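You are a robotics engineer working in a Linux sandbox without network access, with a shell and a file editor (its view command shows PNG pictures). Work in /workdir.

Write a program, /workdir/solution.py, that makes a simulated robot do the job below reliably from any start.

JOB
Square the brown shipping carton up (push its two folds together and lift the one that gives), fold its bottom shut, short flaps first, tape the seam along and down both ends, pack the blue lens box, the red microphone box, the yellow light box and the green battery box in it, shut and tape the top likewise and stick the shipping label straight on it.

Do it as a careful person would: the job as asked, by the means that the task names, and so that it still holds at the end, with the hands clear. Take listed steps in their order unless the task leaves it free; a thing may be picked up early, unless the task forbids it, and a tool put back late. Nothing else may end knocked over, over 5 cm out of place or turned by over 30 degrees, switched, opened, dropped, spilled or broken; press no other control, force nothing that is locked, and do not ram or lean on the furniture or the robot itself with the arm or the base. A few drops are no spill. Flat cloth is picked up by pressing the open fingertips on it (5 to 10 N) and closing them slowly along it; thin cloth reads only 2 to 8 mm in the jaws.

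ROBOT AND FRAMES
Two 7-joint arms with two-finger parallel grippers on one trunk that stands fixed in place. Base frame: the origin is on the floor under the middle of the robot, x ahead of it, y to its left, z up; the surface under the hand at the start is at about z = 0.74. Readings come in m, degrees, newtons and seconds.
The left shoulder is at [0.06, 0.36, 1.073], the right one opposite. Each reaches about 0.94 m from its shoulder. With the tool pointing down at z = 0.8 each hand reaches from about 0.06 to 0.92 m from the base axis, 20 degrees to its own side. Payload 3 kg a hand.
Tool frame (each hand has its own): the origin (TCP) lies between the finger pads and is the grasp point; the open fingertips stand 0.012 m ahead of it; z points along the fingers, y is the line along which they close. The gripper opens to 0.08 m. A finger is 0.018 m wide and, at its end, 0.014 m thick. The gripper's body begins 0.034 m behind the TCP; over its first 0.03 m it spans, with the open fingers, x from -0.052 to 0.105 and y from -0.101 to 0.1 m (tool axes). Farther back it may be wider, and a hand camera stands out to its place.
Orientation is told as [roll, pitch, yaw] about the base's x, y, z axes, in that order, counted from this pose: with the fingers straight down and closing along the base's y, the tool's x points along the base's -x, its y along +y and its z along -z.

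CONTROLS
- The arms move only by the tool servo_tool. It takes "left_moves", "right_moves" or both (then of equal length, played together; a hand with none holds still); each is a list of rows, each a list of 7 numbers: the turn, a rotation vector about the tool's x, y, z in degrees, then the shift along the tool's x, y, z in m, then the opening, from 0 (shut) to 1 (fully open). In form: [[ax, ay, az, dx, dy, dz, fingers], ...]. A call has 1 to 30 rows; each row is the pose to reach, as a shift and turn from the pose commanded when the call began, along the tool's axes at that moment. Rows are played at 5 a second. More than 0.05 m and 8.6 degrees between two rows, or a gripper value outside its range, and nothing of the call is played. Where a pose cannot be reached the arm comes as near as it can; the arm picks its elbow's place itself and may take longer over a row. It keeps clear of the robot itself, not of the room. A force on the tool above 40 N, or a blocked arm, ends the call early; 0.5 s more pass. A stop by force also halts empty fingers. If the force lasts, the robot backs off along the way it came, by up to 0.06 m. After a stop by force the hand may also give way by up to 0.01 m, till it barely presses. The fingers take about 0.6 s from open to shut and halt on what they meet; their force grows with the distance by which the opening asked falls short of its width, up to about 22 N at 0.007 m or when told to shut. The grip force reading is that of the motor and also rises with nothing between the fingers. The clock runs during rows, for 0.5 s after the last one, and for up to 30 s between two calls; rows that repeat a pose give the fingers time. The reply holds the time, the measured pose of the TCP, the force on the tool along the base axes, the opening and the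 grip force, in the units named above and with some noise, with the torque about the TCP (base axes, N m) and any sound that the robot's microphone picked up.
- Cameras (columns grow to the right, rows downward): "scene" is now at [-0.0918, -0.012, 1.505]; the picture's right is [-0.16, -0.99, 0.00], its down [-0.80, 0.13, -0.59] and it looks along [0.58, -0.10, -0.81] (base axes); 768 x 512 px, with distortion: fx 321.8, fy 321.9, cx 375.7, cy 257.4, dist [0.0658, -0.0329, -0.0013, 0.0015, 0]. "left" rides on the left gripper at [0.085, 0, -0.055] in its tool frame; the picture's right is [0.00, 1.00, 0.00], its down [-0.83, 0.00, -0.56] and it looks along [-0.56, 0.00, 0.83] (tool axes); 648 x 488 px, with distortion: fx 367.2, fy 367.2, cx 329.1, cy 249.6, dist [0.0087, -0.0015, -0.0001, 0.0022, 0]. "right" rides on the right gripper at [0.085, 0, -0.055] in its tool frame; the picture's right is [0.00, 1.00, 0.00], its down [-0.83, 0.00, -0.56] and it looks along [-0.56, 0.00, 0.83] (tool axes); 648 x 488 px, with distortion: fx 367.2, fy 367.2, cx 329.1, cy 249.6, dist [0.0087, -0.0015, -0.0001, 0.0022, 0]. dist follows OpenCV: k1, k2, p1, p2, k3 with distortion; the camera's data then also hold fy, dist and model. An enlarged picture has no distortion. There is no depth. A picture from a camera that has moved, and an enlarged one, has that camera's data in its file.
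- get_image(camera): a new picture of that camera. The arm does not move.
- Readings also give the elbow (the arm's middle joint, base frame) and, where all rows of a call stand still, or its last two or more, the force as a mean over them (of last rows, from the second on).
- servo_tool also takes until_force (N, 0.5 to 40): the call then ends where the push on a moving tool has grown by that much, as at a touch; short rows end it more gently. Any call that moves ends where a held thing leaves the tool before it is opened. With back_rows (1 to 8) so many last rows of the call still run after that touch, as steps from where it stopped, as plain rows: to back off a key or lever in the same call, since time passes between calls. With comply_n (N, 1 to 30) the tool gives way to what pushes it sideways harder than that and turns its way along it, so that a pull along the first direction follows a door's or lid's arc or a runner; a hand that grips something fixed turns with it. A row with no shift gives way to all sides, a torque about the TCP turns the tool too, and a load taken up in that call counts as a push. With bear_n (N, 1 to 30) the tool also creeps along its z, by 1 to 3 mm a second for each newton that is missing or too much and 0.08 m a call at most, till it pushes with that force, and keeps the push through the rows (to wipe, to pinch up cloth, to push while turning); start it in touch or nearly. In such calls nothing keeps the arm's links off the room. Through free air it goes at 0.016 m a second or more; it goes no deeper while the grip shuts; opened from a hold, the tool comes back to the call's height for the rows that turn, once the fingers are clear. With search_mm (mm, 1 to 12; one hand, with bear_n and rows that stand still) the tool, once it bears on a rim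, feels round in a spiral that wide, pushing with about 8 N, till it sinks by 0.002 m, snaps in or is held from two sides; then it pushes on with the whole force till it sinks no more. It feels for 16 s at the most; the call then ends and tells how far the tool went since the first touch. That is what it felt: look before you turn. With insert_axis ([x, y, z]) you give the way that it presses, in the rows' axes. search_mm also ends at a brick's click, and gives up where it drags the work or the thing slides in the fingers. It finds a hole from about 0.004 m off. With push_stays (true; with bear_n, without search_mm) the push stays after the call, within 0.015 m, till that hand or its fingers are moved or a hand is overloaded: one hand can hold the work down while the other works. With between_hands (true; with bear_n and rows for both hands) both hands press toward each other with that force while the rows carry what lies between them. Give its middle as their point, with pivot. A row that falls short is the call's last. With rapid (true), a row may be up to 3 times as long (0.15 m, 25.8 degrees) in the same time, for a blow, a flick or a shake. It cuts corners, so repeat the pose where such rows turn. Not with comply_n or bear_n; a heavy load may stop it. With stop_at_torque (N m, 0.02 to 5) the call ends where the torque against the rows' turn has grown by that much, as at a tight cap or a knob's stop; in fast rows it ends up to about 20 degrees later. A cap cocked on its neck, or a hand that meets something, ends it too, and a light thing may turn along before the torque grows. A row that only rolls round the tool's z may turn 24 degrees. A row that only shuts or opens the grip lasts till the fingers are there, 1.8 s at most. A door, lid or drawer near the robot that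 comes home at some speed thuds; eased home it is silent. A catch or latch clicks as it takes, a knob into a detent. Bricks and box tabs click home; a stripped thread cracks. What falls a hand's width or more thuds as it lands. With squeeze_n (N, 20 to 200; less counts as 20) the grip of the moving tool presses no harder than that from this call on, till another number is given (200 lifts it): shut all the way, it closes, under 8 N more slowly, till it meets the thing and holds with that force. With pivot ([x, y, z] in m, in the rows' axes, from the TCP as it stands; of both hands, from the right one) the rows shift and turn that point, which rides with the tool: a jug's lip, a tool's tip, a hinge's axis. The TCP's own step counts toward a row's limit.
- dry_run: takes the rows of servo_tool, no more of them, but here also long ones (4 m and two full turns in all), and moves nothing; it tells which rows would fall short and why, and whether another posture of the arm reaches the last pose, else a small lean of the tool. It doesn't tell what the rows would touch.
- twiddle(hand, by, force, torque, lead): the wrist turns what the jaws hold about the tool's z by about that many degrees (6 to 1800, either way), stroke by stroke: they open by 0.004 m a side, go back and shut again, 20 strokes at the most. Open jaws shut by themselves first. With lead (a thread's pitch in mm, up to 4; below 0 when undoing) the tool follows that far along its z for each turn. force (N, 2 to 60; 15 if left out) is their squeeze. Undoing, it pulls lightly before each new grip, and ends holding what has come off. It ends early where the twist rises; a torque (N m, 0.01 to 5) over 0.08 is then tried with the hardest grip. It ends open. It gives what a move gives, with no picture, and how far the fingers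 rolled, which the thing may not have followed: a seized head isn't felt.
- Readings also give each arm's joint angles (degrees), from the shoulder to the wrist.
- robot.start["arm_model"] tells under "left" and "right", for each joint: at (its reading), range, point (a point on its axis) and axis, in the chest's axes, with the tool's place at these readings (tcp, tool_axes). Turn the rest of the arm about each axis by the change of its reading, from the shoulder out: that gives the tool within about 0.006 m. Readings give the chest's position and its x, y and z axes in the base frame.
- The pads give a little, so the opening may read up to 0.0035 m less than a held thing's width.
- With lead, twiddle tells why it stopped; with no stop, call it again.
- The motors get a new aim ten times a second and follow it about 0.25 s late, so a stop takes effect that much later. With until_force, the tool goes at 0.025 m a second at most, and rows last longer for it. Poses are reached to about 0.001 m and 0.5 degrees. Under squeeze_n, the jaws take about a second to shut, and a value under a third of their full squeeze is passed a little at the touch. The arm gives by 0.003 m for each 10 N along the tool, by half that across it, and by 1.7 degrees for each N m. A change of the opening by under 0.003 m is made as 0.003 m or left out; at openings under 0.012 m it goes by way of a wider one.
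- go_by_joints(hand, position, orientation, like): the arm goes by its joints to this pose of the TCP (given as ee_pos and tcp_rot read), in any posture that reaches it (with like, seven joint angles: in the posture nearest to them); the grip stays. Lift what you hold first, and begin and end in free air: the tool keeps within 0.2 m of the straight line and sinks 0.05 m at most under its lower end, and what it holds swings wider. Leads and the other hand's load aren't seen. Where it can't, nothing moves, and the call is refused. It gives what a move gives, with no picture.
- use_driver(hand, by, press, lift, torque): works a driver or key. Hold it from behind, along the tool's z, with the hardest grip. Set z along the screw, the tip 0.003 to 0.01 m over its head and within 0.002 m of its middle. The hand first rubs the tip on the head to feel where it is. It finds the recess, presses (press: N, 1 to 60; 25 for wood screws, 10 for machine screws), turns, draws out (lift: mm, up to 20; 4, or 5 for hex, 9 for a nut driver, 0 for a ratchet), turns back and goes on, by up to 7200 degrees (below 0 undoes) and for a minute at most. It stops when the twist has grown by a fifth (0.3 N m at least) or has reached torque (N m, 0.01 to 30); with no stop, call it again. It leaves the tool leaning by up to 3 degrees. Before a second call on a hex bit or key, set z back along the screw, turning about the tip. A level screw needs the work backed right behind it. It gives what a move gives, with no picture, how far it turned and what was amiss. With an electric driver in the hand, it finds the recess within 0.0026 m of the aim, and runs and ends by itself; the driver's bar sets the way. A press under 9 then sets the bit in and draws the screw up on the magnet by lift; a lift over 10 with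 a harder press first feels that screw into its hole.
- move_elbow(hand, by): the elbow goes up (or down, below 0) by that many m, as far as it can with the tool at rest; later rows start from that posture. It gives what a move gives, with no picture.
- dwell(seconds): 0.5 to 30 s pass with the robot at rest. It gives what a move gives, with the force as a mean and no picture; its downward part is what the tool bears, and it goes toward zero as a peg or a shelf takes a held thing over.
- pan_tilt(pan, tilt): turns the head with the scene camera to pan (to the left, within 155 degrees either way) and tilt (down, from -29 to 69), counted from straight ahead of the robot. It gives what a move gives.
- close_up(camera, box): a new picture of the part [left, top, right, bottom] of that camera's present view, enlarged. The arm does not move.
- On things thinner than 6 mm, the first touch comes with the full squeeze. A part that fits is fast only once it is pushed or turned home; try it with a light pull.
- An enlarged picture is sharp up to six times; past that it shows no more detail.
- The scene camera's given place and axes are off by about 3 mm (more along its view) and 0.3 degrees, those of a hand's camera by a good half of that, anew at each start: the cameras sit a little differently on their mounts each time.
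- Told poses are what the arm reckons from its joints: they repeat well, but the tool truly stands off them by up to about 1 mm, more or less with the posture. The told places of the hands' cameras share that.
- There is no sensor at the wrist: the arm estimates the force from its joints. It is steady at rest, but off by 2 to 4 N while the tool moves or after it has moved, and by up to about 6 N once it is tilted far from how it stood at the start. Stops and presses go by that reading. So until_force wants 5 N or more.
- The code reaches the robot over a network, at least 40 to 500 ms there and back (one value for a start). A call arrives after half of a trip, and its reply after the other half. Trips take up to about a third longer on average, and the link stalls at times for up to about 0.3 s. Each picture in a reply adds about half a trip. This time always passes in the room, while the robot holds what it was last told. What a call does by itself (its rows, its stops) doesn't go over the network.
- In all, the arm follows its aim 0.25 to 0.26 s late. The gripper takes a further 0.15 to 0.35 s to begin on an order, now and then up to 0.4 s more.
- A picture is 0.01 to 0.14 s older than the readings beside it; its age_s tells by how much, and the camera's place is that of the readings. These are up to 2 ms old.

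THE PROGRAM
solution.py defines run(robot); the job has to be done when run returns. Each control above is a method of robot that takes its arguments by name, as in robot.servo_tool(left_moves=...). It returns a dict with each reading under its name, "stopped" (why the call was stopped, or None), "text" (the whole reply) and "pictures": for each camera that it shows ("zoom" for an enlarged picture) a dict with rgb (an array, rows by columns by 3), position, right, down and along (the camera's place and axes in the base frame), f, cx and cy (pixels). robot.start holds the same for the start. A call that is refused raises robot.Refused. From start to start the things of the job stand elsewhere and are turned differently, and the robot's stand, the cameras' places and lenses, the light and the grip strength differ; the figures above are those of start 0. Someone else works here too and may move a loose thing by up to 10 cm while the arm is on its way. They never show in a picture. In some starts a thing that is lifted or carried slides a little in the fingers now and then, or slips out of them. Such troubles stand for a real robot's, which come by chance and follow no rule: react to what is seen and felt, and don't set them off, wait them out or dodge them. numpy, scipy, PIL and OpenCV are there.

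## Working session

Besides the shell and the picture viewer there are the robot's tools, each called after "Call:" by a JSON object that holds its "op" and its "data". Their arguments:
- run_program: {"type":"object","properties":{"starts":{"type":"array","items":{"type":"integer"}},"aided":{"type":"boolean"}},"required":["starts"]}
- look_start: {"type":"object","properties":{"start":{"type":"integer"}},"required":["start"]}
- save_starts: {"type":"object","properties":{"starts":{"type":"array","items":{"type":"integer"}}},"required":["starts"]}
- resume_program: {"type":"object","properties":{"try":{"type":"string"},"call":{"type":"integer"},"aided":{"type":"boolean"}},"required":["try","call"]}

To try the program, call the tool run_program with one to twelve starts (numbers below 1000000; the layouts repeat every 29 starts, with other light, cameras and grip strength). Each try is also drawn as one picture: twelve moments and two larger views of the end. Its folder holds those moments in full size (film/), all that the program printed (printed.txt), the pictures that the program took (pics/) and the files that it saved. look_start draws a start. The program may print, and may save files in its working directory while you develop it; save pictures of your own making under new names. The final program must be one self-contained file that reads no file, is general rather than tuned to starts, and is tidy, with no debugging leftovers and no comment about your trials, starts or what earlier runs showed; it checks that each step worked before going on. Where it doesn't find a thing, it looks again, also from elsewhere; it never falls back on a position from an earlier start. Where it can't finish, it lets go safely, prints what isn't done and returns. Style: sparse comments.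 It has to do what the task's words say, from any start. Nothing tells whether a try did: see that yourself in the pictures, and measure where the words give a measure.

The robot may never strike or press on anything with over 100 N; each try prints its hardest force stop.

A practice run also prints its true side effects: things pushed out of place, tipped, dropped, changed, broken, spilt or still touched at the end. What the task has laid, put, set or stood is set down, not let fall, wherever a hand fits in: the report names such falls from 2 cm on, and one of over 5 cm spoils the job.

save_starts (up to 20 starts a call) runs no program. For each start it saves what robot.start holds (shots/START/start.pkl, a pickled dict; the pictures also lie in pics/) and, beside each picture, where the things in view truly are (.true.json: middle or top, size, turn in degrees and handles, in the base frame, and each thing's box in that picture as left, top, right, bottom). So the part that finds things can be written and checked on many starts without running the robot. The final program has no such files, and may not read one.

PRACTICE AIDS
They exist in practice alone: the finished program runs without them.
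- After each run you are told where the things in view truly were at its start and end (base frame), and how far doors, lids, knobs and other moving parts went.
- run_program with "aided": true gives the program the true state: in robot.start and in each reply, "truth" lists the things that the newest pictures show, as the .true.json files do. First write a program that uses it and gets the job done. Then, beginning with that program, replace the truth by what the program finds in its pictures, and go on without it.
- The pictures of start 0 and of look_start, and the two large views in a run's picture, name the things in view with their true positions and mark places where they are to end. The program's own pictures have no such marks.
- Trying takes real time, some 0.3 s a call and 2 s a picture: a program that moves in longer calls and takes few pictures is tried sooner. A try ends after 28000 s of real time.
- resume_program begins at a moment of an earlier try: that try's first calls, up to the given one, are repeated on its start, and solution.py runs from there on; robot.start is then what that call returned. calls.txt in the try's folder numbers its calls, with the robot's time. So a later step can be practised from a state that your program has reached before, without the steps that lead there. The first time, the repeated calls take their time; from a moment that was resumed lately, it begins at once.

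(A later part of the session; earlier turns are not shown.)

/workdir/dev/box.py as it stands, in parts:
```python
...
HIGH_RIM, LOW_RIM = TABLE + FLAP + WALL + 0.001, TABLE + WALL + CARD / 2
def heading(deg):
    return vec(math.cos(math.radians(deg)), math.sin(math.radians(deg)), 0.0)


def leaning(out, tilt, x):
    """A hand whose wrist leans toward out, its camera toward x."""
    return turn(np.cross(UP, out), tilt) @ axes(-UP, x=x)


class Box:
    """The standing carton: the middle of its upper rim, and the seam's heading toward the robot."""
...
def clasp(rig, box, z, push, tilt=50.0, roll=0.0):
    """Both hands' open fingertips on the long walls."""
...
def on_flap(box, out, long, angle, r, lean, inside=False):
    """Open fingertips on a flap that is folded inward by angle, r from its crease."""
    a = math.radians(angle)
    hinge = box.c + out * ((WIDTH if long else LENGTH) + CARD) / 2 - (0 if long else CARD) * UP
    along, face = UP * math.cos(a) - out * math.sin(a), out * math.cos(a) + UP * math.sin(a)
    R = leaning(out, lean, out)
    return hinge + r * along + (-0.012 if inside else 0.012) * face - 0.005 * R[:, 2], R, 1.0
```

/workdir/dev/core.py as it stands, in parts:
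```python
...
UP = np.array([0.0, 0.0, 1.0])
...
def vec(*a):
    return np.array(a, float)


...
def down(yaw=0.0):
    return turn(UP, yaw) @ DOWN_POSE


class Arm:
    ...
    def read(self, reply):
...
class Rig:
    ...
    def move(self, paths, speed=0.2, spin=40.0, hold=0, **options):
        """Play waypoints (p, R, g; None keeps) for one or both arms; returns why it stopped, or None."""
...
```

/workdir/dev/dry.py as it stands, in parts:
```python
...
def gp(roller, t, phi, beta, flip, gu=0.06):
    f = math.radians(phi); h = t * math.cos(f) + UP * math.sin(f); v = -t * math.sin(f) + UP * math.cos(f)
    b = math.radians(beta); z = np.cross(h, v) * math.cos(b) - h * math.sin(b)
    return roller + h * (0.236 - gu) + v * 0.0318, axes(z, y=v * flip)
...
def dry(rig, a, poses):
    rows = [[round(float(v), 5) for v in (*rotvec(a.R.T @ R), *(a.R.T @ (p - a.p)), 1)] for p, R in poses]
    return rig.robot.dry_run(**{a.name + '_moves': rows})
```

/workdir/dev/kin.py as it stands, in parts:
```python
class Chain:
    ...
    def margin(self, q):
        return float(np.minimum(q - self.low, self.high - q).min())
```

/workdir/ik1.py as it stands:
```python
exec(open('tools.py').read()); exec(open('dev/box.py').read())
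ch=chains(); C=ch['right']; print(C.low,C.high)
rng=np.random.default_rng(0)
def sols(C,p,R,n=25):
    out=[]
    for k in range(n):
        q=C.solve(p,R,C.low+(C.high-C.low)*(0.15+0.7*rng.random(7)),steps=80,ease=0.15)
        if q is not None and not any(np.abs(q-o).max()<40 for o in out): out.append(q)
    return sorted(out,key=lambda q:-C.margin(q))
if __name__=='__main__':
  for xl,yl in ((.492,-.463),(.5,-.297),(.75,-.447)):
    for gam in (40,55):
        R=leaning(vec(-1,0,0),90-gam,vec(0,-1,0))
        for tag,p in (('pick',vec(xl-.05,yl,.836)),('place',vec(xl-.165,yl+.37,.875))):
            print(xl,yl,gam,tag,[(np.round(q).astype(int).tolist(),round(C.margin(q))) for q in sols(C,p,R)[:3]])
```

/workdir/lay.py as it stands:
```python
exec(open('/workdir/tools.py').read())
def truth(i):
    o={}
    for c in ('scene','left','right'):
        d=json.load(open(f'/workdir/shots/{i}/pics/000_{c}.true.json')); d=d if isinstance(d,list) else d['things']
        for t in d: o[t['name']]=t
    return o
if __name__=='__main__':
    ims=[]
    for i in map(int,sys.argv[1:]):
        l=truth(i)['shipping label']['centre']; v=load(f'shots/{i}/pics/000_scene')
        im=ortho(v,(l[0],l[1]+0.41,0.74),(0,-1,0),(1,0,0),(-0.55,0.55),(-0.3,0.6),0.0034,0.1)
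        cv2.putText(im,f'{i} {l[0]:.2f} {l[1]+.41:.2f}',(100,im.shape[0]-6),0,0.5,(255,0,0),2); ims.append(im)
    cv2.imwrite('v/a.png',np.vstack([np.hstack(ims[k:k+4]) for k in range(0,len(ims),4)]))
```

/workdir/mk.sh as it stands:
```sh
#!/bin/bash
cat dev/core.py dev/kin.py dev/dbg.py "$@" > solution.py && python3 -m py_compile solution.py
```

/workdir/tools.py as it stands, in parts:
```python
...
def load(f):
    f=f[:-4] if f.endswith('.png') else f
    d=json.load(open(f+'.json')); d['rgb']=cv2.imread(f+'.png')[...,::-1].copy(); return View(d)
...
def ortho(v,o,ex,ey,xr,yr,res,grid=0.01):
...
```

```bash
cd /workdir && cut -c1-220 runs/017_start25/printed.txt; cut -c1-220 runs/021_start25/printed.txt
```

```text
#8  L[0.562, 0.216, 0.754] e11.5 F[-3, 28, 2] w48.1 R[0.548, -0.18, 0.758] e12.0 F[0, -27, 1] w48.1  C[0.558, 0.098, 0.742] y-92 t0 bw=178 lw=2 
#9  L[0.562, 0.215, 0.772] e11.0 F[1, 27, -2] w48.1 R[0.548, -0.18, 0.758] e11.8 F[1, -27, -2] w48.1  C[0.558, 0.098, 0.751] y-92 t5 bw=174 lw=6 
#10  L[0.562, 0.212, 0.811] e5.8 F[-1, 14, 0] w48.1 R[0.548, -0.177, 0.758] e6.5 F[0, -14, -2] w48.1  C[0.558, 0.099, 0.77] y-92 t15 bw=163 lw=17 
#11  L[0.561, 0.208, 0.908] e1.0 F[-1, 3, -1] w48.1 R[0.548, -0.173, 0.907] e2.0 F[0, -2, -2] w48.1  C[0.557, 0.092, 0.866] y-92 t17 bw=139 lw=41 
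#12  L[0.561, 0.207, 0.912] e0.6 F[-2, 4, 0] w48.1 R[0.548, -0.172, 0.912] e1.2 F[0, -3, -2] w48.1  C[0.557, 0.09, 0.872] y-92 t19 bw=134 lw=46 
#13  L[0.561, 0.206, 0.907] e0.7 F[-1, 3, -2] w48.1 R[0.548, -0.171, 0.907] e1.2 F[-2, -1, -5] w48.1  C[0.557, 0.09, 0.871] y-92 t19 bw=133 lw=47 
#14  L[0.56, 0.205, 0.902] e0.8 F[-2, 5, -1] w48.1 R[0.548, -0.169, 0.902] e0.9 F[-1, 0, -4] w48.1  C[0.556, 0.09, 0.868] y-92 t20 bw=132 lw=48 
#17  L[0.553, 0.202, 0.92] e0.8 F[-3, 3, -1] w47.8 R[0.54, -0.166, 0.92] e0.8 F[0, 0, -5] w48.1  C[0.512, 0.089, 0.92] y-115 t90 bw=126 lw=54 rw=54 
#18  L[0.553, 0.202, 0.876] e0.2 F[-2, 3, -1] w47.8 R[0.54, -0.166, 0.876] e1.0 F[-1, -1, -4] w47.8  C[0.511, 0.089, 0.875] y-115 t90 bw=127 lw=53 rw=53 
#20  L[0.55, 0.13, 0.874] e1.0 F[-1, 4, -3] w48.1 R[0.543, -0.093, 0.874] e0.8 F[0, 2, -5] w48.1  C[0.473, 0.043, 0.873] y-138 t90 bw=59 lw=121 rw=121 
#21  L[0.553, 0.198, 0.876] e0.7 F[-3, 0, -2] w48.1 R[0.54, -0.163, 0.875] e0.5 F[0, 4, -5] w48.1  C[0.493, 0.074, 0.871] y-126 t90 bw=100 lw=80 rw=80 
#23  L[0.55, 0.111, 0.875] e2.2 F[-2, 7, -2] w48.1 R[0.543, -0.074, 0.874] e2.1 F[0, -3, -3] w47.8  C[0.469, 0.031, 0.872] y-143 t90 bw=45 lw=135 rw=135 
#24  L[0.553, 0.198, 0.875] e0.6 F[-3, -1, -3] w48.1 R[0.54, -0.162, 0.875] e0.5 F[0, 3, -4] w48.1  C[0.485, 0.07, 0.871] y-131 t90 bw=88 lw=92 rw=92 
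[-50.1  50.8  46.7 121.6  54.6  68.4 -57.4] [ -4.6  34.5   3.4 124.9  84.9  90.1 110.7]
[0.5035 0.0185 0.9215] [-0.9994 -0.0349  0.    ]
#2  L[0.383, 0.014, 0.958] e0.7 F[0, -1, 1] w80.0 R[0.624, 0.022, 0.957] e1.0 F[0, 0, -1] w80.0  C[0.504, 0.1, 0.871] y-178 t90 bw=92 fbf=1 lbf=77 lw=88 rbf=63 rw=88 
#3  L[0.39, 0.014, 0.917] e1.1 F[0, 0, 2] w80.0 R[0.617, 0.022, 0.916] e0.6 F[0, 2, 1] w80.0  C[0.503, 0.1, 0.871] y-178 t90 bw=92 fbf=1 lbf=84 lw=88 rbf=83 rw=88 
#4  L[0.381, 0.014, 0.892] e2.0 F[6, 0, 1] w80.0 R[0.626, 0.023, 0.891] e1.2 F[-4, 1, 3] w80.0  C[0.503, 0.101, 0.871] y-178 t90 bw=92 fbf=1 lbf=132 lw=88 rbf=128 rw=88 
#5  L[0.368, 0.014, 0.9] e2.1 F[5, 0, -1] w80.0 R[0.64, 0.023, 0.898] e2.0 F[-5, 1, 0] w80.0  C[0.5, 0.1, 0.871] y-178 t90 bw=91 fbf=1 lbf=159 lw=89 rbf=151 rw=89 
#6  L[0.36, 0.014, 0.899] e2.2 F[7, -1, -2] w80.0 R[0.648, 0.023, 0.899] e1.7 F[-5, 1, -1] w80.0  C[0.5, 0.1, 0.873] y-178 t90 bw=91 fbf=1 lbf=172 lw=89 rbf=164 rw=89 
#7  L[0.357, 0.013, 0.9] e2.4 F[9, 0, 0] w80.0 R[0.649, 0.024, 0.898] e3.4 F[-9, 0, -1] w80.0  C[0.501, 0.101, 0.874] y-177 t90 bw=91 fbf=1 lbf=172 lw=89 rbf=172 rw=89 
#8  L[0.383, 0.014, 0.929] e0.3 F[-1, 0, -1] w80.0 R[0.624, 0.022, 0.928] e0.7 F[0, 2, 0] w80.0  C[0.502, 0.1, 0.871] y-177 t90 bw=91 fbf=1 lbf=97 lw=89 rbf=94 rw=89 
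#9  L[0.383, 0.014, 1.029] e1.0 F[1, -2, 0] w80.0 R[0.624, 0.022, 1.028] e0.6 F[0, 2, 1] w80.0  C[0.502, 0.1, 0.871] y-177 t90 bw=91 fbf=1 lbf=97 lw=89 rbf=94 rw=89 
#10  L[0.5, 0.133, 0.979] e1.1 F[-1, 0, 1] w80.0 R[0.507, -0.096, 0.977] e0.8 F[1, 2, -2] w80.0  C[0.502, 0.1, 0.871] y-177 t90 bw=91 fbf=1 lbf=97 lw=89 rbf=94 rw=89 
#12  L[0.501, 0.105, 0.983] e1.9 F[-2, 7, -1] w80.0 R[0.507, -0.068, 0.982] e1.1 F[0, -4, -2] w80.0  C[0.502, 0.101, 0.873] y-178 t90 bbf=11 bw=91 fbf=12 lbf=97 lw=89 rbf=94 rw=89 
#13  L[0.502, 0.072, 0.974] e2.2 F[0, 8, 0] w80.0 R[0.506, -0.036, 0.974] e2.5 F[0, -5, 0] w80.0  C[0.503, 0.103, 0.871] y-178 t90 bbf=42 bw=91 fbf=44 lbf=97 lw=89 rbf=94 rw=89 
#14  L[0.503, 0.053, 0.954] e3.4 F[0, 5, 4] w80.0 R[0.505, -0.016, 0.954] e2.8 F[0, -3, 3] w80.0  C[0.503, 0.104, 0.871] y-177 t90 bbf=72 bw=92 fbf=72 ftf=1 lbf=97 lw=88 rbf=94 rw=88 
#15  L[0.503, 0.047, 0.942] e2.7 F[0, 3, 4] w79.8 R[0.505, -0.011, 0.942] e2.8 F[0, -2, 4] w80.0  C[0.503, 0.104, 0.871] y-177 t90 bbf=86 bw=92 fbf=87 ftf=1 lbf=97 lw=88 rbf=94 rw=88 
#17  L[0.497, 0.195, 1.041] e2.1 F[-1, 0, -2] w80.0 R[0.509, -0.159, 1.04] e0.6 F[-1, 2, -2] w80.0  C[0.503, 0.103, 0.871] y-178 t90 bbf=45 btf=1 bw=92 fbf=45 ftf=2 lbf=97 lw=88 rbf=93 rw=88 
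```

```bash
cd /workdir && cat > ik3.py <<'E'
exec(open('ik1.py').read().split("if __name__")[0])
from multiprocessing import Pool
class A: pass
class RG: left='left'; right='right'
rig=RG()
def short(b,out,cam,al,r,tilt):
    a=math.radians(al); R=leaning(out,tilt,cam)
    along,face=UP*math.cos(a)-out*math.sin(a), out*math.cos(a)+UP*math.sin(a)
    return b.c+out*.11+r*along+.012*face-R@vec(0,-.047*np.sign(R[:,1]@out),.005),R
def f(a):
    xc,yc,yaw=a; b=Box((xc,yc),yaw,HIGH_RIM); s='%.3f %.2f %d: '%a
    P=[('right',short(b,b.t,-b.n,-5,.06,0)),('right',short(b,b.t,-b.n,90,.04,28)),('left',short(b,-b.t,b.n,90,.04,28)),
       ('left',on_flap(b,b.n,True,-10,.06,15)),('left',on_flap(b,b.n,True,88,.055,35)),('right',on_flap(b,-b.n,True,-10,.06,15)),('right',on_flap(b,-b.n,True,88,.055,35)),
       ('left',clasp(rig,b,.868,-.02)['left']),('right',clasp(rig,b,.868,-.02)['right'])]
    for n,p in P:
        C=ch[n]; q=[q for q in sols(C,p[0],p[1],10) if abs(q[0])<120 and abs(q[2])<140]
        s+='%3d(q%d) '%((C.margin(q[0]),1+np.argmin(np.minimum(q[0]-C.low,C.high-q[0]))) if q else (-1,0))
    return s
with Pool(2) as P:
    for s in P.map(f,[(x,y,yaw) for x in (.425,.45) for y in (-.095,0,.11) for yaw in (205,220,235)]+[(.57,0,215)]): print(s)
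E
time python3 ik3.py
```

```text
[-164.  -99. -164.    6. -164.  -33. -209.] [164.  99. 164. 174. 164. 179. 119.]
0.425 -0.10 205:   8(q4)   8(q4)  66(q2)  32(q4)  38(q4)  35(q4)  31(q4)  19(q5)  41(q4) 
0.425 -0.10 220:   6(q4)   7(q4)  63(q4)  28(q4)  36(q4)  41(q4)  37(q4)  13(q5)  49(q7) 
0.425 -0.10 235:   7(q4)  12(q4)  55(q2)  29(q4)  38(q4)  45(q4)  44(q4)  22(q5)  43(q2) 
0.425 0.00 205:  19(q4)  14(q4)  65(q4)  17(q4)  26(q4)  41(q2)  37(q4)  14(q4)  43(q4) 
0.425 0.00 220:  15(q4)  15(q4)  53(q4)  17(q4)  30(q6)  49(q4)  44(q4)   7(q4)  55(q4) 
0.425 0.00 235:  17(q4)  12(q4)  46(q4)  18(q4)  30(q4)  55(q4)  52(q4)  12(q4)  41(q2) 
0.425 0.11 205:  35(q2)  30(q4)  55(q4)  13(q4)  14(q4)  49(q4)  52(q4)   8(q4)  46(q4) 
0.425 0.11 220:  28(q4)  27(q4)  50(q4)   7(q4)  15(q4)  59(q4)  58(q4)   2(q4)  61(q4) 
0.425 0.11 235:  30(q4)  26(q4)  41(q4)   6(q4)  19(q4)  66(q4)  66(q2)  -1(q0)  46(q2) 
0.450 -0.10 205:  10(q4)   6(q4)  64(q2)  35(q4)  41(q4)  36(q4)  37(q4)  26(q4)  40(q4) 
0.450 -0.10 220:   9(q4)   8(q4)  69(q4)  34(q4)  40(q4)  45(q4)  40(q4)  14(q5)  55(q4) 
0.450 -0.10 235:  13(q4)  18(q6)  54(q4)  33(q4)  37(q2)  50(q4)  48(q4)  21(q5)  54(q2) 
0.450 0.00 205:  18(q4)  17(q4)  70(q4)  24(q4)  29(q4)  40(q4)  44(q4)  20(q4)  46(q4) 
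0.450 0.00 220:  19(q4)  17(q4)  60(q4)  21(q4)  31(q4)  50(q4)  50(q4)  10(q4)  59(q4) 
0.450 0.00 235:  20(q4)  16(q4)  51(q4)  21(q4)  28(q4)  57(q4)  57(q7)  10(q5)  60(q7) 
0.450 0.11 205:  33(q4)  32(q4)  61(q4)  16(q4)  18(q4)  53(q4)  54(q4)  13(q4)  53(q4) 
0.450 0.11 220:  32(q4)  29(q4)  55(q4)  11(q4)  25(q6)  63(q4)  62(q4)   8(q4)  66(q2) 
0.450 0.11 235:  31(q4)  29(q4)  46(q4)   6(q4)  26(q4)  61(q2)  70(q4)  -1(q0)  56(q2) 
0.570 0.00 215:  31(q4)  31(q4)  57(q2)  35(q2)  44(q4)  71(q4)  70(q4)  32(q4)  39(q2) 
real	0m6.686s
user	0m12.269s
sys	0m0.091s
```

```bash
cd /workdir && cat dev/e10.py; ls runs/029_start25; cut -c1-200 runs/029_start25/grid.txt | head -70
```

```text
def run(robot):
    rig = Rig(robot); L, R = rig.arms
    tgt = vec(0.665, -0.397, 0.81)
    for along, s, d in (((0.0, 0.99, -0.12), -1, 0.2), ((0.9, 0.2, -0.2), -1, 0.22), ((0.3, 0.0, -0.9), -1, 0.2)):
        p, Rm = view_pose(tgt, along, d, s * np.cross(along, UP)); print(p, Rm[:, 2])
        try: rig.swing(R, p + 0.1 * UP, Rm); rig.go(R, p)
        except robot.Refused as e: print(e); continue
        st(rig)
        rig.picture('right', [144, 100, 504, 370])
        rig.go(R, p + 0.1 * UP)
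calls.txt
film
film.png
grid.txt
printed.txt
solution.py
0 (0.38, 0.03)  170:11J5/8910J5/ 180:OK/OK/ 190:OK/8910B/ 200:8911J4/8910J4/
0 (0.38, 0.07)  170:11J5/7891J5/ 180:OK/OK/ 190:OK/OK/ 200:OK/OK/
0 (0.38, 0.12)  170:7811J5/7891J5/ 180:OK/OK/ 190:OK/OK/ 200:OK/OK/
0 (0.38, 0.2)  170:7891J5/7891J5/ 180:OK/OK/ 190:OK/OK/ 200:OK/OK/
0 (0.42, 0.03)  170:OK/OK/ 180:OK/OK/ 190:OK/OK/ 200:OK/89J4/
0 (0.42, 0.08)  170:11J5/8911J5/ 180:OK/OK/ 190:OK/OK/ 200:OK/OK/
0 (0.46, 0.03)  170:OK/OK/ 180:OK/OK/ 190:OK/OK/ 200:OK/OK/
0 (0.46, 0.08)  170:OK/OK/ 180:OK/OK/ 190:OK/OK/ 200:OK/OK/
0 (0.52, 0.03)  170:OK/OK/ 180:OK/OK/ 190:OK/OK/ 200:OK/OK/
0 (0.585, 0.0)  170:OK/OK/ 180:OK/OK/ 190:12R/12R/ 200:1234R/1234R/
0 (0.63, -0.08)  170:OK/OK/ 180:2R/OK/ 190:1234R/1234R/ 200:1234R/1234R/
-15 (0.38, 0.03)  170:OK/OK/ 180:OK/OK/ 190:OK/OK/ 200:11J4/8911J4/
-15 (0.38, 0.07)  170:OK/OK/ 180:OK/OK/ 190:OK/OK/ 200:OK/OK/
-15 (0.38, 0.12)  170:OK/OK/ 180:OK/OK/ 190:OK/OK/ 200:OK/OK/
-15 (0.38, 0.2)  170:OK/7891R/ 180:OK/OK/ 190:OK/OK/ 200:OK/OK/
-15 (0.42, 0.03)  170:OK/OK/ 180:OK/OK/ 190:OK/OK/ 200:OK/OK/
-15 (0.42, 0.08)  170:OK/OK/ 180:OK/OK/ 190:OK/OK/ 200:OK/OK/
-15 (0.46, 0.03)  170:OK/OK/ 180:OK/OK/ 190:OK/OK/ 200:OK/OK/
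-15 (0.46, 0.08)  170:OK/OK/ 180:OK/OK/ 190:OK/OK/ 200:OK/OK/
-15 (0.52, 0.03)  170:OK/OK/ 180:OK/OK/ 190:OK/OK/ 200:OK/OK/
-15 (0.585, 0.0)  170:OK/OK/ 180:OK/OK/ 190:2R/OK/ 200:1234R/1234R/
-15 (0.63, -0.08)  170:OK/OK/ 180:OK/OK/ 190:1234R/12R/ 200:1234R/1234R/
-25 (0.38, 0.03)  170:OK/OK/ 180:OK/OK/ 190:11J4/89J4/ 200:OK/11J4/
-25 (0.38, 0.07)  170:OK/OK/ 180:OK/OK/ 190:OK/OK/ 200:OK/OK/
-25 (0.38, 0.12)  170:OK/OK/ 180:OK/OK/ 190:OK/OK/ 200:OK/OK/
-25 (0.38, 0.2)  170:11R/7891R/ 180:OK/11R/ 190:OK/OK/ 200:OK/OK/
-25 (0.42, 0.03)  170:OK/OK/ 180:OK/OK/ 190:OK/OK/ 200:OK/OK/
-25 (0.42, 0.08)  170:OK/OK/ 180:OK/OK/ 190:OK/OK/ 200:OK/OK/
-25 (0.46, 0.03)  170:OK/OK/ 180:OK/OK/ 190:OK/OK/ 200:OK/OK/
-25 (0.46, 0.08)  170:OK/OK/ 180:OK/OK/ 190:OK/OK/ 200:OK/OK/
-25 (0.52, 0.03)  170:OK/OK/ 180:OK/OK/ 190:OK/OK/ 200:OK/OK/
-25 (0.585, 0.0)  170:OK/OK/ 180:OK/OK/ 190:2R/OK/ 200:1234J5/1234R/
-25 (0.63, -0.08)  170:OK/OK/ 180:OK/OK/ 190:1234R/12R/ 200:1234R/1234R/
```

```bash
cd /workdir && tail -32 runs/029_start25/solution.py | cut -c1-260; cat runs/029_start25/calls.txt | head -8
```

```text
        s += '%s%s e%.1f F%s w%.1f ' % (a.name[0].upper(), np.round(a.at, 3).tolist(), 1000 * np.linalg.norm(a.at - a.p), np.round(a.force).astype(int).tolist(), a.width * 1000)
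    print(s, angles(rig), (rig.reply.get('stopped') or '')[:70]); extra(rig)
def extra(rig):
    for l in rig.reply['text'].split('\n'):
        if not l.startswith(('left_', 'right_', 'time', 'chest', 'head', 'left joints', 'right joints', 'truth')) and l.strip(): print('   >', l[:300])
import json, time
def gp(roller, t, phi, beta, flip, gu=0.06):
    f = math.radians(phi); h = t * math.cos(f) + UP * math.sin(f); v = -t * math.sin(f) + UP * math.cos(f)
    b = math.radians(beta); z = np.cross(h, v) * math.cos(b) - h * math.sin(b)
    return roller + h * (0.236 - gu) + v * 0.0318, axes(z, y=v * flip)
def path(c, top, yaw, beta, flip, a=109, b=44, gu=0.06):
    t = vec(math.cos(math.radians(yaw)), math.sin(math.radians(yaw)), 0); C = vec(c[0], c[1], top)
    return [gp(C + t * s + UP * z, t, phi, beta, flip, gu) for s, z, phi in [(-.14, .06, a), (-.14, -.055, a), (-.12, -.055, a), (-.12, 0, a), (-.11, .012, 100), (0, .012, 85), (.11, .012, 55), (.12, 0, b), (.12, -.06, b), (.12, -.06, 56), (.15, .03, 56)]]
def dry(rig, a, poses):
    rows = [[round(float(v), 5) for v in (*rotvec(a.R.T @ R), *(a.R.T @ (p - a.p)), 1)] for p, R in poses]
    return rig.robot.dry_run(**{a.name + '_moves': rows})

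import re
def run(robot):
    rig = Rig(robot); L, R = rig.arms
    rig.move({L: [(vec(0.45, 0.7, 1.15),), ()], R: [(vec(0.45, -0.3, 1.12), down(0))]}); print(R.joints)
    f = open('grid.txt', 'w')
    for beta, gu in ((0, 0.06), (-15, 0.045), (-25, 0.02)):
      for c in ((.38,.03),(.38,.07),(.38,.12),(.38,.2),(.42,.03),(.42,.08),(.46,.03),(.46,.08),(.52,.03),(.585,.0),(.63,-.08)):
        line = '%d %s ' % (beta, c)
        for yaw in (170, 180, 190, 200):
          line += ' %d:' % yaw
          for top in (0.845, 0.925):
            r = dry(rig, R, path(c, top, yaw, beta, 1, gu=gu))['text']
            m = re.search(r'row ([\d, ]+) \(row \d+: (.*?); short by ([\d.]+)', r)
            line += ('OK' if not m else m.group(1).replace(', ', '')[:4] + ('B' if 'body' in m.group(2) else 'J' + m.group(2)[6] if 'joint' in m.group(2) else 'R')) + '/'
        f.write(line + '\n'); f.flush()
1 2.1 s servo_tool
2 4.3 s servo_tool
3 4.6 s dry_run
4 4.8 s dry_run
5 5.1 s dry_run
6 5.4 s dry_run
7 5.7 s dry_run
8 6.0 s dry_run
```

```bash
cd /workdir && cat > dev/e18.py <<'E'
import re
def path2(c, top, yaw, beta, gu):
    t = heading(yaw); C = vec(c[0], c[1], top)
    return [gp(C + t * s + UP * z, t, phi, beta, 1, gu) for s, z, phi in [(-.14, .06, 107), (-.135, -.047, 107), (-.12, 0, 107), (-.11, .012, 100), (0, .012, 80), (.11, .012, 48), (.122, -.005, 36), (.122, -.052, 36), (.12, -.052, 52), (.14, .03, 56)]]
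def run(robot):
    rig = Rig(robot); L, R = rig.arms
    rig.move({L: [(vec(0.45, 0.7, 1.15),), ()], R: [(vec(0.45, -0.3, 1.12), down(0))]}); print(R.joints)
    f = open('grid.txt', 'w')
    for beta, gu in ((0, 0.06),):
      for x in (.38, .41, .44, .48, .53, .585, .62):
       for y in (-.09, -.04, 0, .04, .11):
        line = '%d %s ' % (beta, (x, y))
        for yaw in (165, 173, 180, 188):
          line += ' %d:' % yaw
          for top in (0.845, 0.925):
            r = dry(rig, R, path2((x, y), top, yaw, beta, gu))['text']
            m = re.search(r'row ([\d, ]+) \(row \d+: (.*?); short by ([\d.]+)', r)
            line += ('OK' if not m else m.group(1).replace(', ', '')[:4] + ('B' if 'body' in m.group(2) else 'J' + m.group(2)[6] if 'joint' in m.group(2) else 'R')) + '/'
        f.write(line + '\n'); f.flush()
E
./mk.sh dev/box.py dev/dry.py dev/e18.py
```

```text
(no output)
```

Call:
{"op": "resume_program", "data": {"try": "027_start25", "call": 1, "aided": true}}

```text
start 25: the program ran to its end; ended at 83 s after 281 calls; force stops 0; side effects: none; picture: runs/038_start25/film.png
truly, at the start (base frame, m): brown shipping carton middle [0.557, 0.113, 0.742], turned -92.0 degrees; blue lens box middle [0.708, 0.387, 0.766], turned -86.0 degrees; brown shipping carton inside top [0.512, 0.115, 0.823], turned -92.0 degrees; red microphone box middle [0.682, 0.299, 0.76], turned -2.0 degrees; yellow light box middle [0.575, 0.389, 0.759], turned 3.0 degrees; green battery box middle [0.558, 0.299, 0.758], turned -5.0 degrees; shipping label middle [0.7, -0.397, 0.825], turned -90.0 degrees; brown shipping carton back bottom flap middle [0.459, -0.043, 0.751], turned to 0.0 degrees (shut 90.0, open 0.0); brown shipping carton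 back wall middle [0.551, -0.047, 0.751], turned to 178.0 degrees (shut 90.0, open 0.0); brown shipping carton back top flap middle [0.642, -0.05, 0.751], turned to 0.0 degrees (shut 90.0, open 0.0); brown shipping carton front bottom flap middle [0.466, 0.117, 0.742], turned to 0.0 degrees (shut 90.0, open 0.0); shallow goods tray middle [0.63, 0.345, 0.747], turned -90.0 degrees; brown shipping carton left bottom flap middle [0.471, 0.147, 0.748], turned to 0.0 degrees (shut 90.0, open 0.0); brown shipping carton left wall middle [0.558, 0.143, 0.748], turned to 2.0 degrees (shut 90.0, open 0.0); brown shipping carton front top flap middle [0.648, 0.109, 0.742], turned to 0.0 degrees (shut 90.0, open 0.0); brown shipping carton left top flap middle [0.646, 0.14, 0.748], turned to 0.0 degrees (shut 90.0, open 0.0)
truly, at the end (base frame, m): brown shipping carton middle [0.557, 0.113, 0.742], turned -92.0 degrees; blue lens box middle [0.708, 0.387, 0.766], turned -86.0 degrees; brown shipping carton inside top [0.512, 0.115, 0.823], turned -92.0 degrees; red microphone box middle [0.682, 0.299, 0.76], turned -2.0 degrees; yellow light box middle [0.575, 0.389, 0.759], turned 3.0 degrees; green battery box middle [0.558, 0.299, 0.758], turned -5.0 degrees; shipping label middle [0.7, -0.397, 0.825], turned -90.0 degrees; red tape gun middle [0.64, -0.272, 0.779], turned 0.0 degrees; packing tool board middle [0.64, -0.335, 0.745], turned -90.0 degrees; brown shipping carton right bottom flap middle [0.462, -0.073, 0.745], turned to -0.0 degrees (shut 90.0, open 0.0); label feeder middle [0.726, -0.397, 0.787], turned -90.0 degrees; brown shipping carton right wall middle [0.549, -0.077, 0.745], turned to 2.0 degrees (shut 90.0, open 0.0); brown shipping carton back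 bottom flap middle [0.459, -0.043, 0.751], turned to 0.0 degrees (shut 90.0, open 0.0)
truly, parts that move: brown shipping carton back bottom flap turns from 90 (shut) to 0 (open) degrees: 0 at the start, 0 to 0 on the way, 0 at the end; brown shipping carton back wall turns from 90 (shut) to 0 (open) degrees: 178 at the start, 178 to 178 on the way, 178 at the end; brown shipping carton back top flap turns from 90 (shut) to 0 (open) degrees: 0 at the start, 0 to 0 on the way, 0 at the end; brown shipping carton front bottom flap turns from 90 (shut) to 0 (open) degrees: 0 at the start, 0 to 0 on the way, 0 at the end; brown shipping carton left bottom flap turns from 90 (shut) to 0 (open) degrees: 0 at the start, 0 to 0 on the way, 0 at the end; brown shipping carton left wall turns from 90 (shut) to 0 (open) degrees: 2 at the start, 2 to 2 on the way, 2 at the end; brown shipping carton front top flap turns from 90 (shut) to 0 (open) degrees: 0 at the start, 0 to 0 on the way, 0 at the end; brown shipping carton left top flap turns from 90 (shut) to 0 (open) degrees: 0 at the start, 0 to 0 on the way, 0 at the end
[  4.4 -28.9   3.9 140.2   2.   68.6   7. ]
```

```bash
cd /workdir; cat runs/038*/grid.txt
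```

```text
0 (0.38, -0.09)  165:6789B/6789B/ 173:6789B/6789B/ 180:6789J4/6789J4/ 188:6789J4/6789J4/
0 (0.38, -0.04)  165:10J4/6789J4/ 173:6789B/6789B/ 180:6789B/6789B/ 188:6789J4/6789J4/
0 (0.38, 0)  165:10J5/6789J5/ 173:OK/789J4/ 180:10B/789B/ 188:10B/6789B/
0 (0.38, 0.04)  165:6710J5/6789J5/ 173:OK/789J5/ 180:OK/OK/ 188:OK/789B/
0 (0.38, 0.11)  165:6710J5/6789J5/ 173:10J5/6789J5/ 180:OK/OK/ 188:OK/OK/
0 (0.41, -0.09)  165:6789B/6789B/ 173:6789B/6789B/ 180:6789J4/6789J4/ 188:6789J4/6789J4/
0 (0.41, -0.04)  165:OK/7891J4/ 173:710B/7891B/ 180:6710B/6789B/ 188:6789J4/6789J4/
0 (0.41, 0)  165:10J5/6789J5/ 173:OK/OK/ 180:OK/789B/ 188:OK/789B/
0 (0.41, 0.04)  165:610J5/6789J5/ 173:OK/7J5/ 180:OK/OK/ 188:OK/OK/
0 (0.41, 0.11)  165:6710J5/6789J5/ 173:OK/789J5/ 180:OK/OK/ 188:OK/OK/
0 (0.44, -0.09)  165:6710B/6789B/ 173:6710B/6789B/ 180:6789J4/6789J4/ 188:6789J4/6789J4/
0 (0.44, -0.04)  165:OK/7J4/ 173:OK/789B/ 180:10B/7891B/ 188:6789J4/6789J4/
0 (0.44, 0)  165:OK/789J5/ 173:OK/OK/ 180:OK/OK/ 188:OK/OK/
0 (0.44, 0.04)  165:10J5/6789J5/ 173:OK/OK/ 180:OK/OK/ 188:OK/OK/
0 (0.44, 0.11)  165:6710J5/6789J5/ 173:OK/7J5/ 180:OK/OK/ 188:OK/OK/
0 (0.48, -0.09)  165:OK/789B/ 173:OK/789B/ 180:6789J4/6789J4/ 188:7810J4/6789J4/
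0 (0.48, -0.04)  165:OK/OK/ 173:OK/OK/ 180:OK/OK/ 188:7J4/789J4/
0 (0.48, 0)  165:OK/OK/ 173:OK/OK/ 180:OK/OK/ 188:OK/OK/
0 (0.48, 0.04)  165:OK/7J5/ 173:OK/OK/ 180:OK/OK/ 188:OK/OK/
0 (0.48, 0.11)  165:OK/6789J5/ 173:OK/OK/ 180:OK/OK/ 188:OK/OK/
0 (0.53, -0.09)  165:OK/OK/ 173:OK/OK/ 180:OK/78J4/ 188:OK/OK/
0 (0.53, -0.04)  165:OK/OK/ 173:OK/OK/ 180:OK/OK/ 188:OK/OK/
0 (0.53, 0)  165:OK/OK/ 173:OK/OK/ 180:OK/OK/ 188:OK/OK/
0 (0.53, 0.04)  165:OK/OK/ 173:OK/OK/ 180:OK/OK/ 188:OK/OK/
0 (0.53, 0.11)  165:OK/7J5/ 173:OK/OK/ 180:OK/OK/ 188:OK/OK/
0 (0.585, -0.09)  165:OK/OK/ 173:OK/OK/ 180:OK/OK/ 188:OK/OK/
0 (0.585, -0.04)  165:OK/OK/ 173:OK/OK/ 180:OK/OK/ 188:OK/OK/
0 (0.585, 0)  165:OK/OK/ 173:OK/OK/ 180:OK/OK/ 188:OK/OK/
0 (0.585, 0.04)  165:OK/OK/ 173:OK/OK/ 180:OK/OK/ 188:2J2/1R/
0 (0.585, 0.11)  165:OK/OK/ 173:OK/OK/ 180:OK/OK/ 188:123R/123R/
0 (0.62, -0.09)  165:OK/OK/ 173:OK/OK/ 180:OK/OK/ 188:12R/12R/
0 (0.62, -0.04)  165:OK/OK/ 173:OK/OK/ 180:OK/OK/ 188:12R/12R/
0 (0.62, 0)  165:OK/OK/ 173:OK/OK/ 180:OK/OK/ 188:123R/12R/
0 (0.62, 0.04)  165:OK/OK/ 173:OK/OK/ 180:2910J2/1R/ 188:123R/123R/
0 (0.62, 0.11)  165:OK/OK/ 173:OK/OK/ 180:123R/123R/ 188:1234R/1234R/
```

```bash
cd /workdir && cat > /tmp/l2.py <<'E'
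exec(open('/workdir/lay.py').read().split("if __name__")[0])
ims=[]
for i in range(29):
    l=truth(i)['shipping label']['centre']; v=load(f'shots/{i}/pics/000_scene')
    im=ortho(v,(l[0],l[1]+0.41,0.74),(0,-1,0),(1,0,0),(-0.2,0.2),(0.06,0.36),0.0018,0.05)
    cv2.putText(im,f'{i} {l[0]:.2f} {l[1]+.41:.2f}',(60,im.shape[0]-6),0,0.5,(255,0,0),2); ims.append(im)
ims.append(ims[0]*0)
cv2.imwrite('v/a.png',np.vstack([np.hstack(ims[k:k+6]) for k in range(0,len(ims),6)]))
E
python3 /tmp/l2.py
```

```text
(no output)
```

View /workdir/v/a.png

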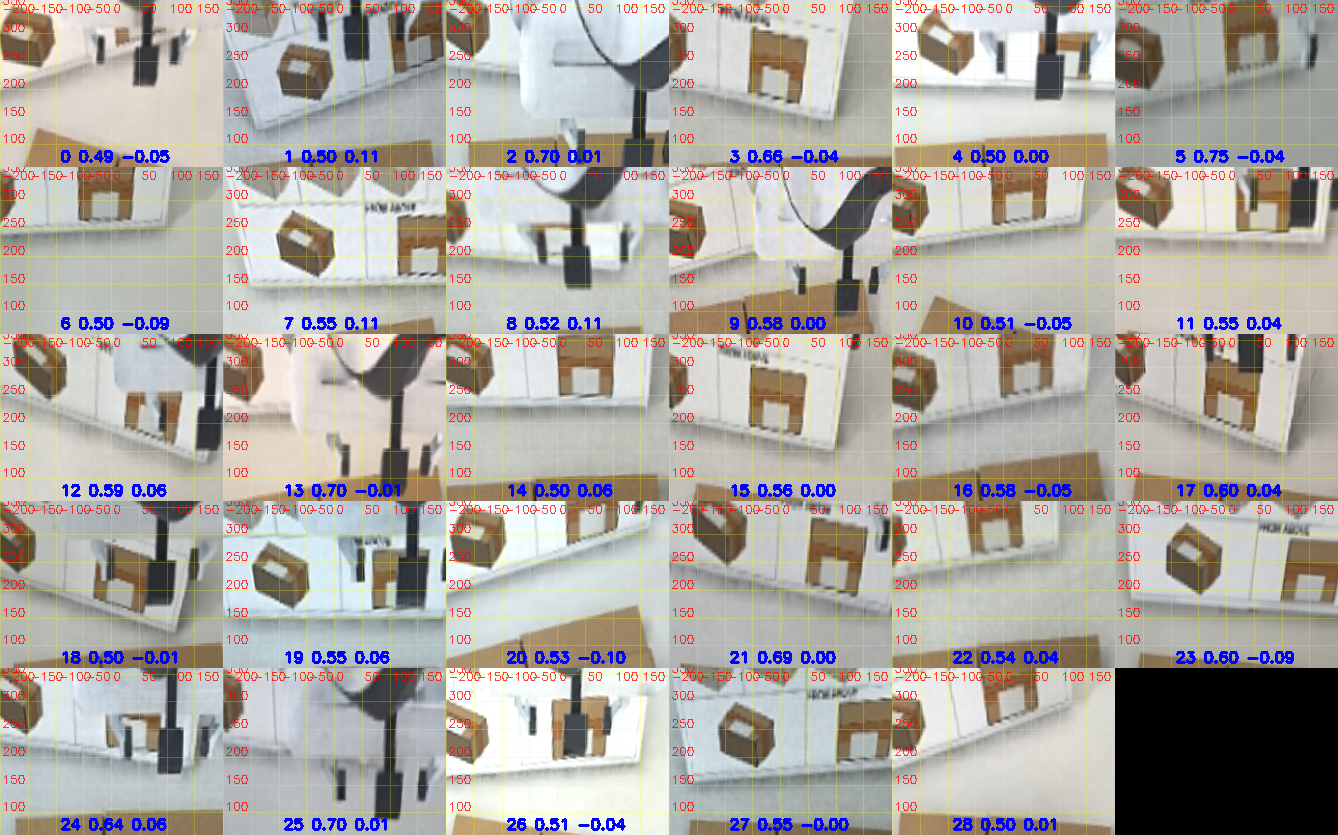

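```bash
cd /workdir
python3 - <<'E'
exec(open('/workdir/lay.py').read().split("if __name__")[0])
o={}
for i in (25,3,6,1):
    for k,t in truth(i).items(): o.setdefault(k,t)
for k,t in o.items(): print({a:b for a,b in t.items() if a not in('box',)})
import pickle
d=pickle.load(open('shots/1/start.pkl','rb')); print(d.keys()); print(d['pictures']['scene'].keys()); print(d['text'][:1500])
E
ls runs/*/pics/*.png | awk -F/ '{print $2, $4}' | awk '{a[$1]=a[$1]" "substr($2,1,length($2)-4)} END{for(k in a) print k, a[k]}' | sort | tail -22 | cut -c1-250
```

```text
{'name': 'brown shipping carton', 'centre': [0.557, 0.113, 0.742], 'size': [0.22, 0.101, 0.004], 'yaw': -92.0, 'tilt': 0, 'foot_top_z': [0.74, 0.743]}
{'name': 'blue lens box', 'centre': [0.708, 0.387, 0.766], 'size': [0.058, 0.058, 0.044], 'yaw': -86.0, 'tilt': 0, 'foot_top_z': [0.744, 0.788]}
{'name': 'brown shipping carton inside', 'top': [0.512, 0.115, 0.823], 'size': [0.208, 0.148], 'yaw': -92.0}
{'name': 'red microphone box', 'centre': [0.682, 0.299, 0.76], 'size': [0.1, 0.044, 0.032], 'yaw': -2.0, 'tilt': 0, 'foot_top_z': [0.744, 0.776]}
{'name': 'yellow light box', 'centre': [0.575, 0.389, 0.759], 'size': [0.085, 0.052, 0.03], 'yaw': 3.0, 'tilt': 0, 'foot_top_z': [0.744, 0.774]}
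{'name': 'green battery box', 'centre': [0.558, 0.299, 0.758], 'size': [0.066, 0.044, 0.028], 'yaw': -5.0, 'tilt': 0, 'foot_top_z': [0.744, 0.772]}
{'name': 'shipping label', 'centre': [0.7, -0.397, 0.825], 'size': [0.076, 0.114, 0.0], 'yaw': -90.0, 'tilt': 0, 'foot_top_z': [0.824, 0.826]}
{'name': 'brown shipping carton back bottom flap', 'centre': [0.459, -0.043, 0.751], 'handles': [[0.426, -0.077, 0.751]], 'moves': 'turns', 'axis': [-0.04, -1.0, 0.0], 'pivot': [0.5, -0.045, 0.751], 'now': 0.0, 'shut_open': [90.0, 0.0]}
{'name': 'brown shipping carton back wall', 'centre': [0.551, -0.047, 0.751], 'moves': 'turns', 'axis': [-1.0, 0.04, 0.0], 'pivot': [0.546, -0.157, 0.749], 'now': 178.0, 'shut_open': [90.0, 0.0]}
{'name': 'brown shipping carton back top flap', 'centre': [0.642, -0.05, 0.751], 'handles': [[0.674, -0.052, 0.751]], 'moves': 'turns', 'axis': [0.04, 1.0, 0.0], 'pivot': [0.601, -0.049, 0.751], 'now': 0.0, 'shut_open': [90.0, 0.0]}
{'name': 'brown shipping carton front bottom flap', 'centre': [0.466, 0.117, 0.742], 'handles': [[0.435, 0.154, 0.742]], 'moves': 'turns', 'axis': [0.04, 1.0, 0.0], 'pivot': [0.506, 0.115, 0.742], 'now': 0.0, 'shut_open': [90.0, 0.0]}
{'name': 'shallow goods tray', 'centre': [0.63, 0.345, 0.747], 'size': [0.2, 0.26, 0.014], 'yaw': -90.0, 'tilt': 0, 'foot_top_z': [0.74, 0.754]}
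{'name': 'brown shipping carton left bottom flap', 'centre': [0.471, 0.147, 0.748], 'handles': [[0.438, 0.122, 0.749]], 'moves': 'turns', 'axis': [-0.04, -1.0, 0.03], 'pivot': [0.511, 0.145, 0.748], 'now': 0.0, 'shut_open': [90.0, 0.0]}
{'name': 'brown shipping carton left wall', 'centre': [0.558, 0.143, 0.748], 'moves': 'turns', 'axis': [-1.0, 0.04, 0.0], 'pivot': [0.555, 0.063, 0.749], 'now': 2.0, 'shut_open': [90.0, 0.0]}
{'name': 'brown shipping carton front top flap', 'centre': [0.648, 0.109, 0.742], 'handles': [[0.68, 0.108, 0.742]], 'moves': 'turns', 'axis': [-0.04, -1.0, 0.0], 'pivot': [0.608, 0.111, 0.742], 'now': 0.0, 'shut_open': [90.0, 0.0]}
{'name': 'brown shipping carton left top flap', 'centre': [0.646, 0.14, 0.748], 'handles': [[0.678, 0.138, 0.748]], 'moves': 'turns', 'axis': [0.04, 1.0, -0.03], 'pivot': [0.605, 0.141, 0.748], 'now': 0.0, 'shut_open': [90.0, 0.0]}
{'name': 'red tape gun', 'centre': [0.602, -0.328, 0.779], 'size': [0.307, 0.125, 0.058], 'yaw': 0.0, 'tilt': 0, 'foot_top_z': [0.75, 0.808], 'handles': [[0.509, -0.345, 0.779]]}
{'name': 'packing tool board', 'centre': [0.443, -0.433, 0.745], 'size': [0.25, 0.33, 0.01], 'yaw': -93.0, 'tilt': 0, 'foot_top_z': [0.74, 0.75]}
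dict_keys(['stopped', 'text', 'time', 'left_ee_pos', 'left_tcp_rot', 'left_wrist_force', 'left_ft_torque', 'left_gripper_width', 'left_gripper_force', 'left_joint angles', 'left_elbow', 'right_ee_pos', 'right_tcp_rot', 'right_wrist_force', 'right_ft_torque', 'right_gripper_width', 'right_gripper_force', 'right_joint angles', 'right_elbow', 'chest position', 'chest axes', 'head pan, tilt', 'pictures', 'arm_model'])
dict_keys(['position', 'right', 'down', 'along', 'f', 'cx', 'cy', 'fy', 'dist', 'model', 'age_s', 'rgb'])
time: 0.0
left_ee_pos: [0.3676, 0.5253, 1.0439]
left_tcp_rot: [-0.1, 0.1, 0.0]
left_wrist_force: [0.0, 0.0, 0.0]
left_ft_torque: [0.0, 0.0, 0.0]
left_gripper_width: 0.08
left_gripper_force: 0.0
left_joint angles: [-29.5, -34.2, 1.2, 155.6, 0.8, 58.7, -28.9]
left_elbow: [-0.0341, 0.305, 1.381]
right_ee_pos: [0.4834, 0.0476, 1.0278]
right_tcp_rot: [0.0, 0.0, 0.0]
right_wrist_force: [0.0, 0.0, 0.0]
right_ft_torque: [0.0, 0.0, 0.0]
right_gripper_width: 0.08
right_gripper_force: 0.0
right_joint angles: [39.6, 9.1, 4.5, 113.5, -0.8, 57.3, 44.5]
right_elbow: [0.1569, -0.271, 1.3719]
chest position: [0.0001, 0.0, 1.0732]
chest axes: [[1.0, 0.0, 0.0], [0.0, 1.0, 0.0], [0.0, 0.0, 1.0]]
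head pan, tilt: [11.4, 51.0]
013_start25  000_left 000_right 000_scene 001_scene
014_start25  000_left 000_right 000_scene 001_scene 020_zoom 028_zoom 030_zoom
015_start25  000_left 000_right 000_scene 002_scene 009_zoom 015_zoom 016_left 017_right
016_start25  016_zoom 024_zoom 026_zoom 029_zoom 031_zoom 034_zoom 037_zoom
017_start25  000_left 000_right 000_scene 001_scene 018_zoom 019_zoom 023_zoom 027_zoom 031_zoom
018_start25  032_zoom 047_zoom 052_zoom 054_zoom
019_start25  056_zoom 059_zoom 069_zoom 072_zoom
020_start25  057_zoom 070_zoom
021_start25  057_zoom 070_zoom 076_zoom 078_zoom
022_start25  079_zoom 080_scene
023_start25  080_zoom 089_zoom 091_zoom
024_start25  080_zoom 089_zoom 091_zoom
025_start25  092_zoom 109_zoom 110_left
026_start25  111_left 130_zoom
027_start25  000_left 000_right 000_scene
030_start25  000_left 000_right 000_scene 004_zoom 009_zoom 014_zoom
031_start25  010_zoom 012_zoom 015_zoom 017_zoom 020_zoom 022_zoom
032_start25  132_zoom 138_scene 157_zoom 159_scene
033_start25  161_scene 167_scene 176_scene 177_zoom 178_scene 189_scene 200_scene 211_scene 222_zoom
034_start25  226_zoom 227_scene 235_zoom 246_zoom 254_zoom
035_start25  256_zoom 257_scene 284_zoom 286_zoom
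037_start25  300_zoom 302_zoom 305_zoom 307_zoom 309_zoom 311_zoom 313_zoom 315_zoom
```

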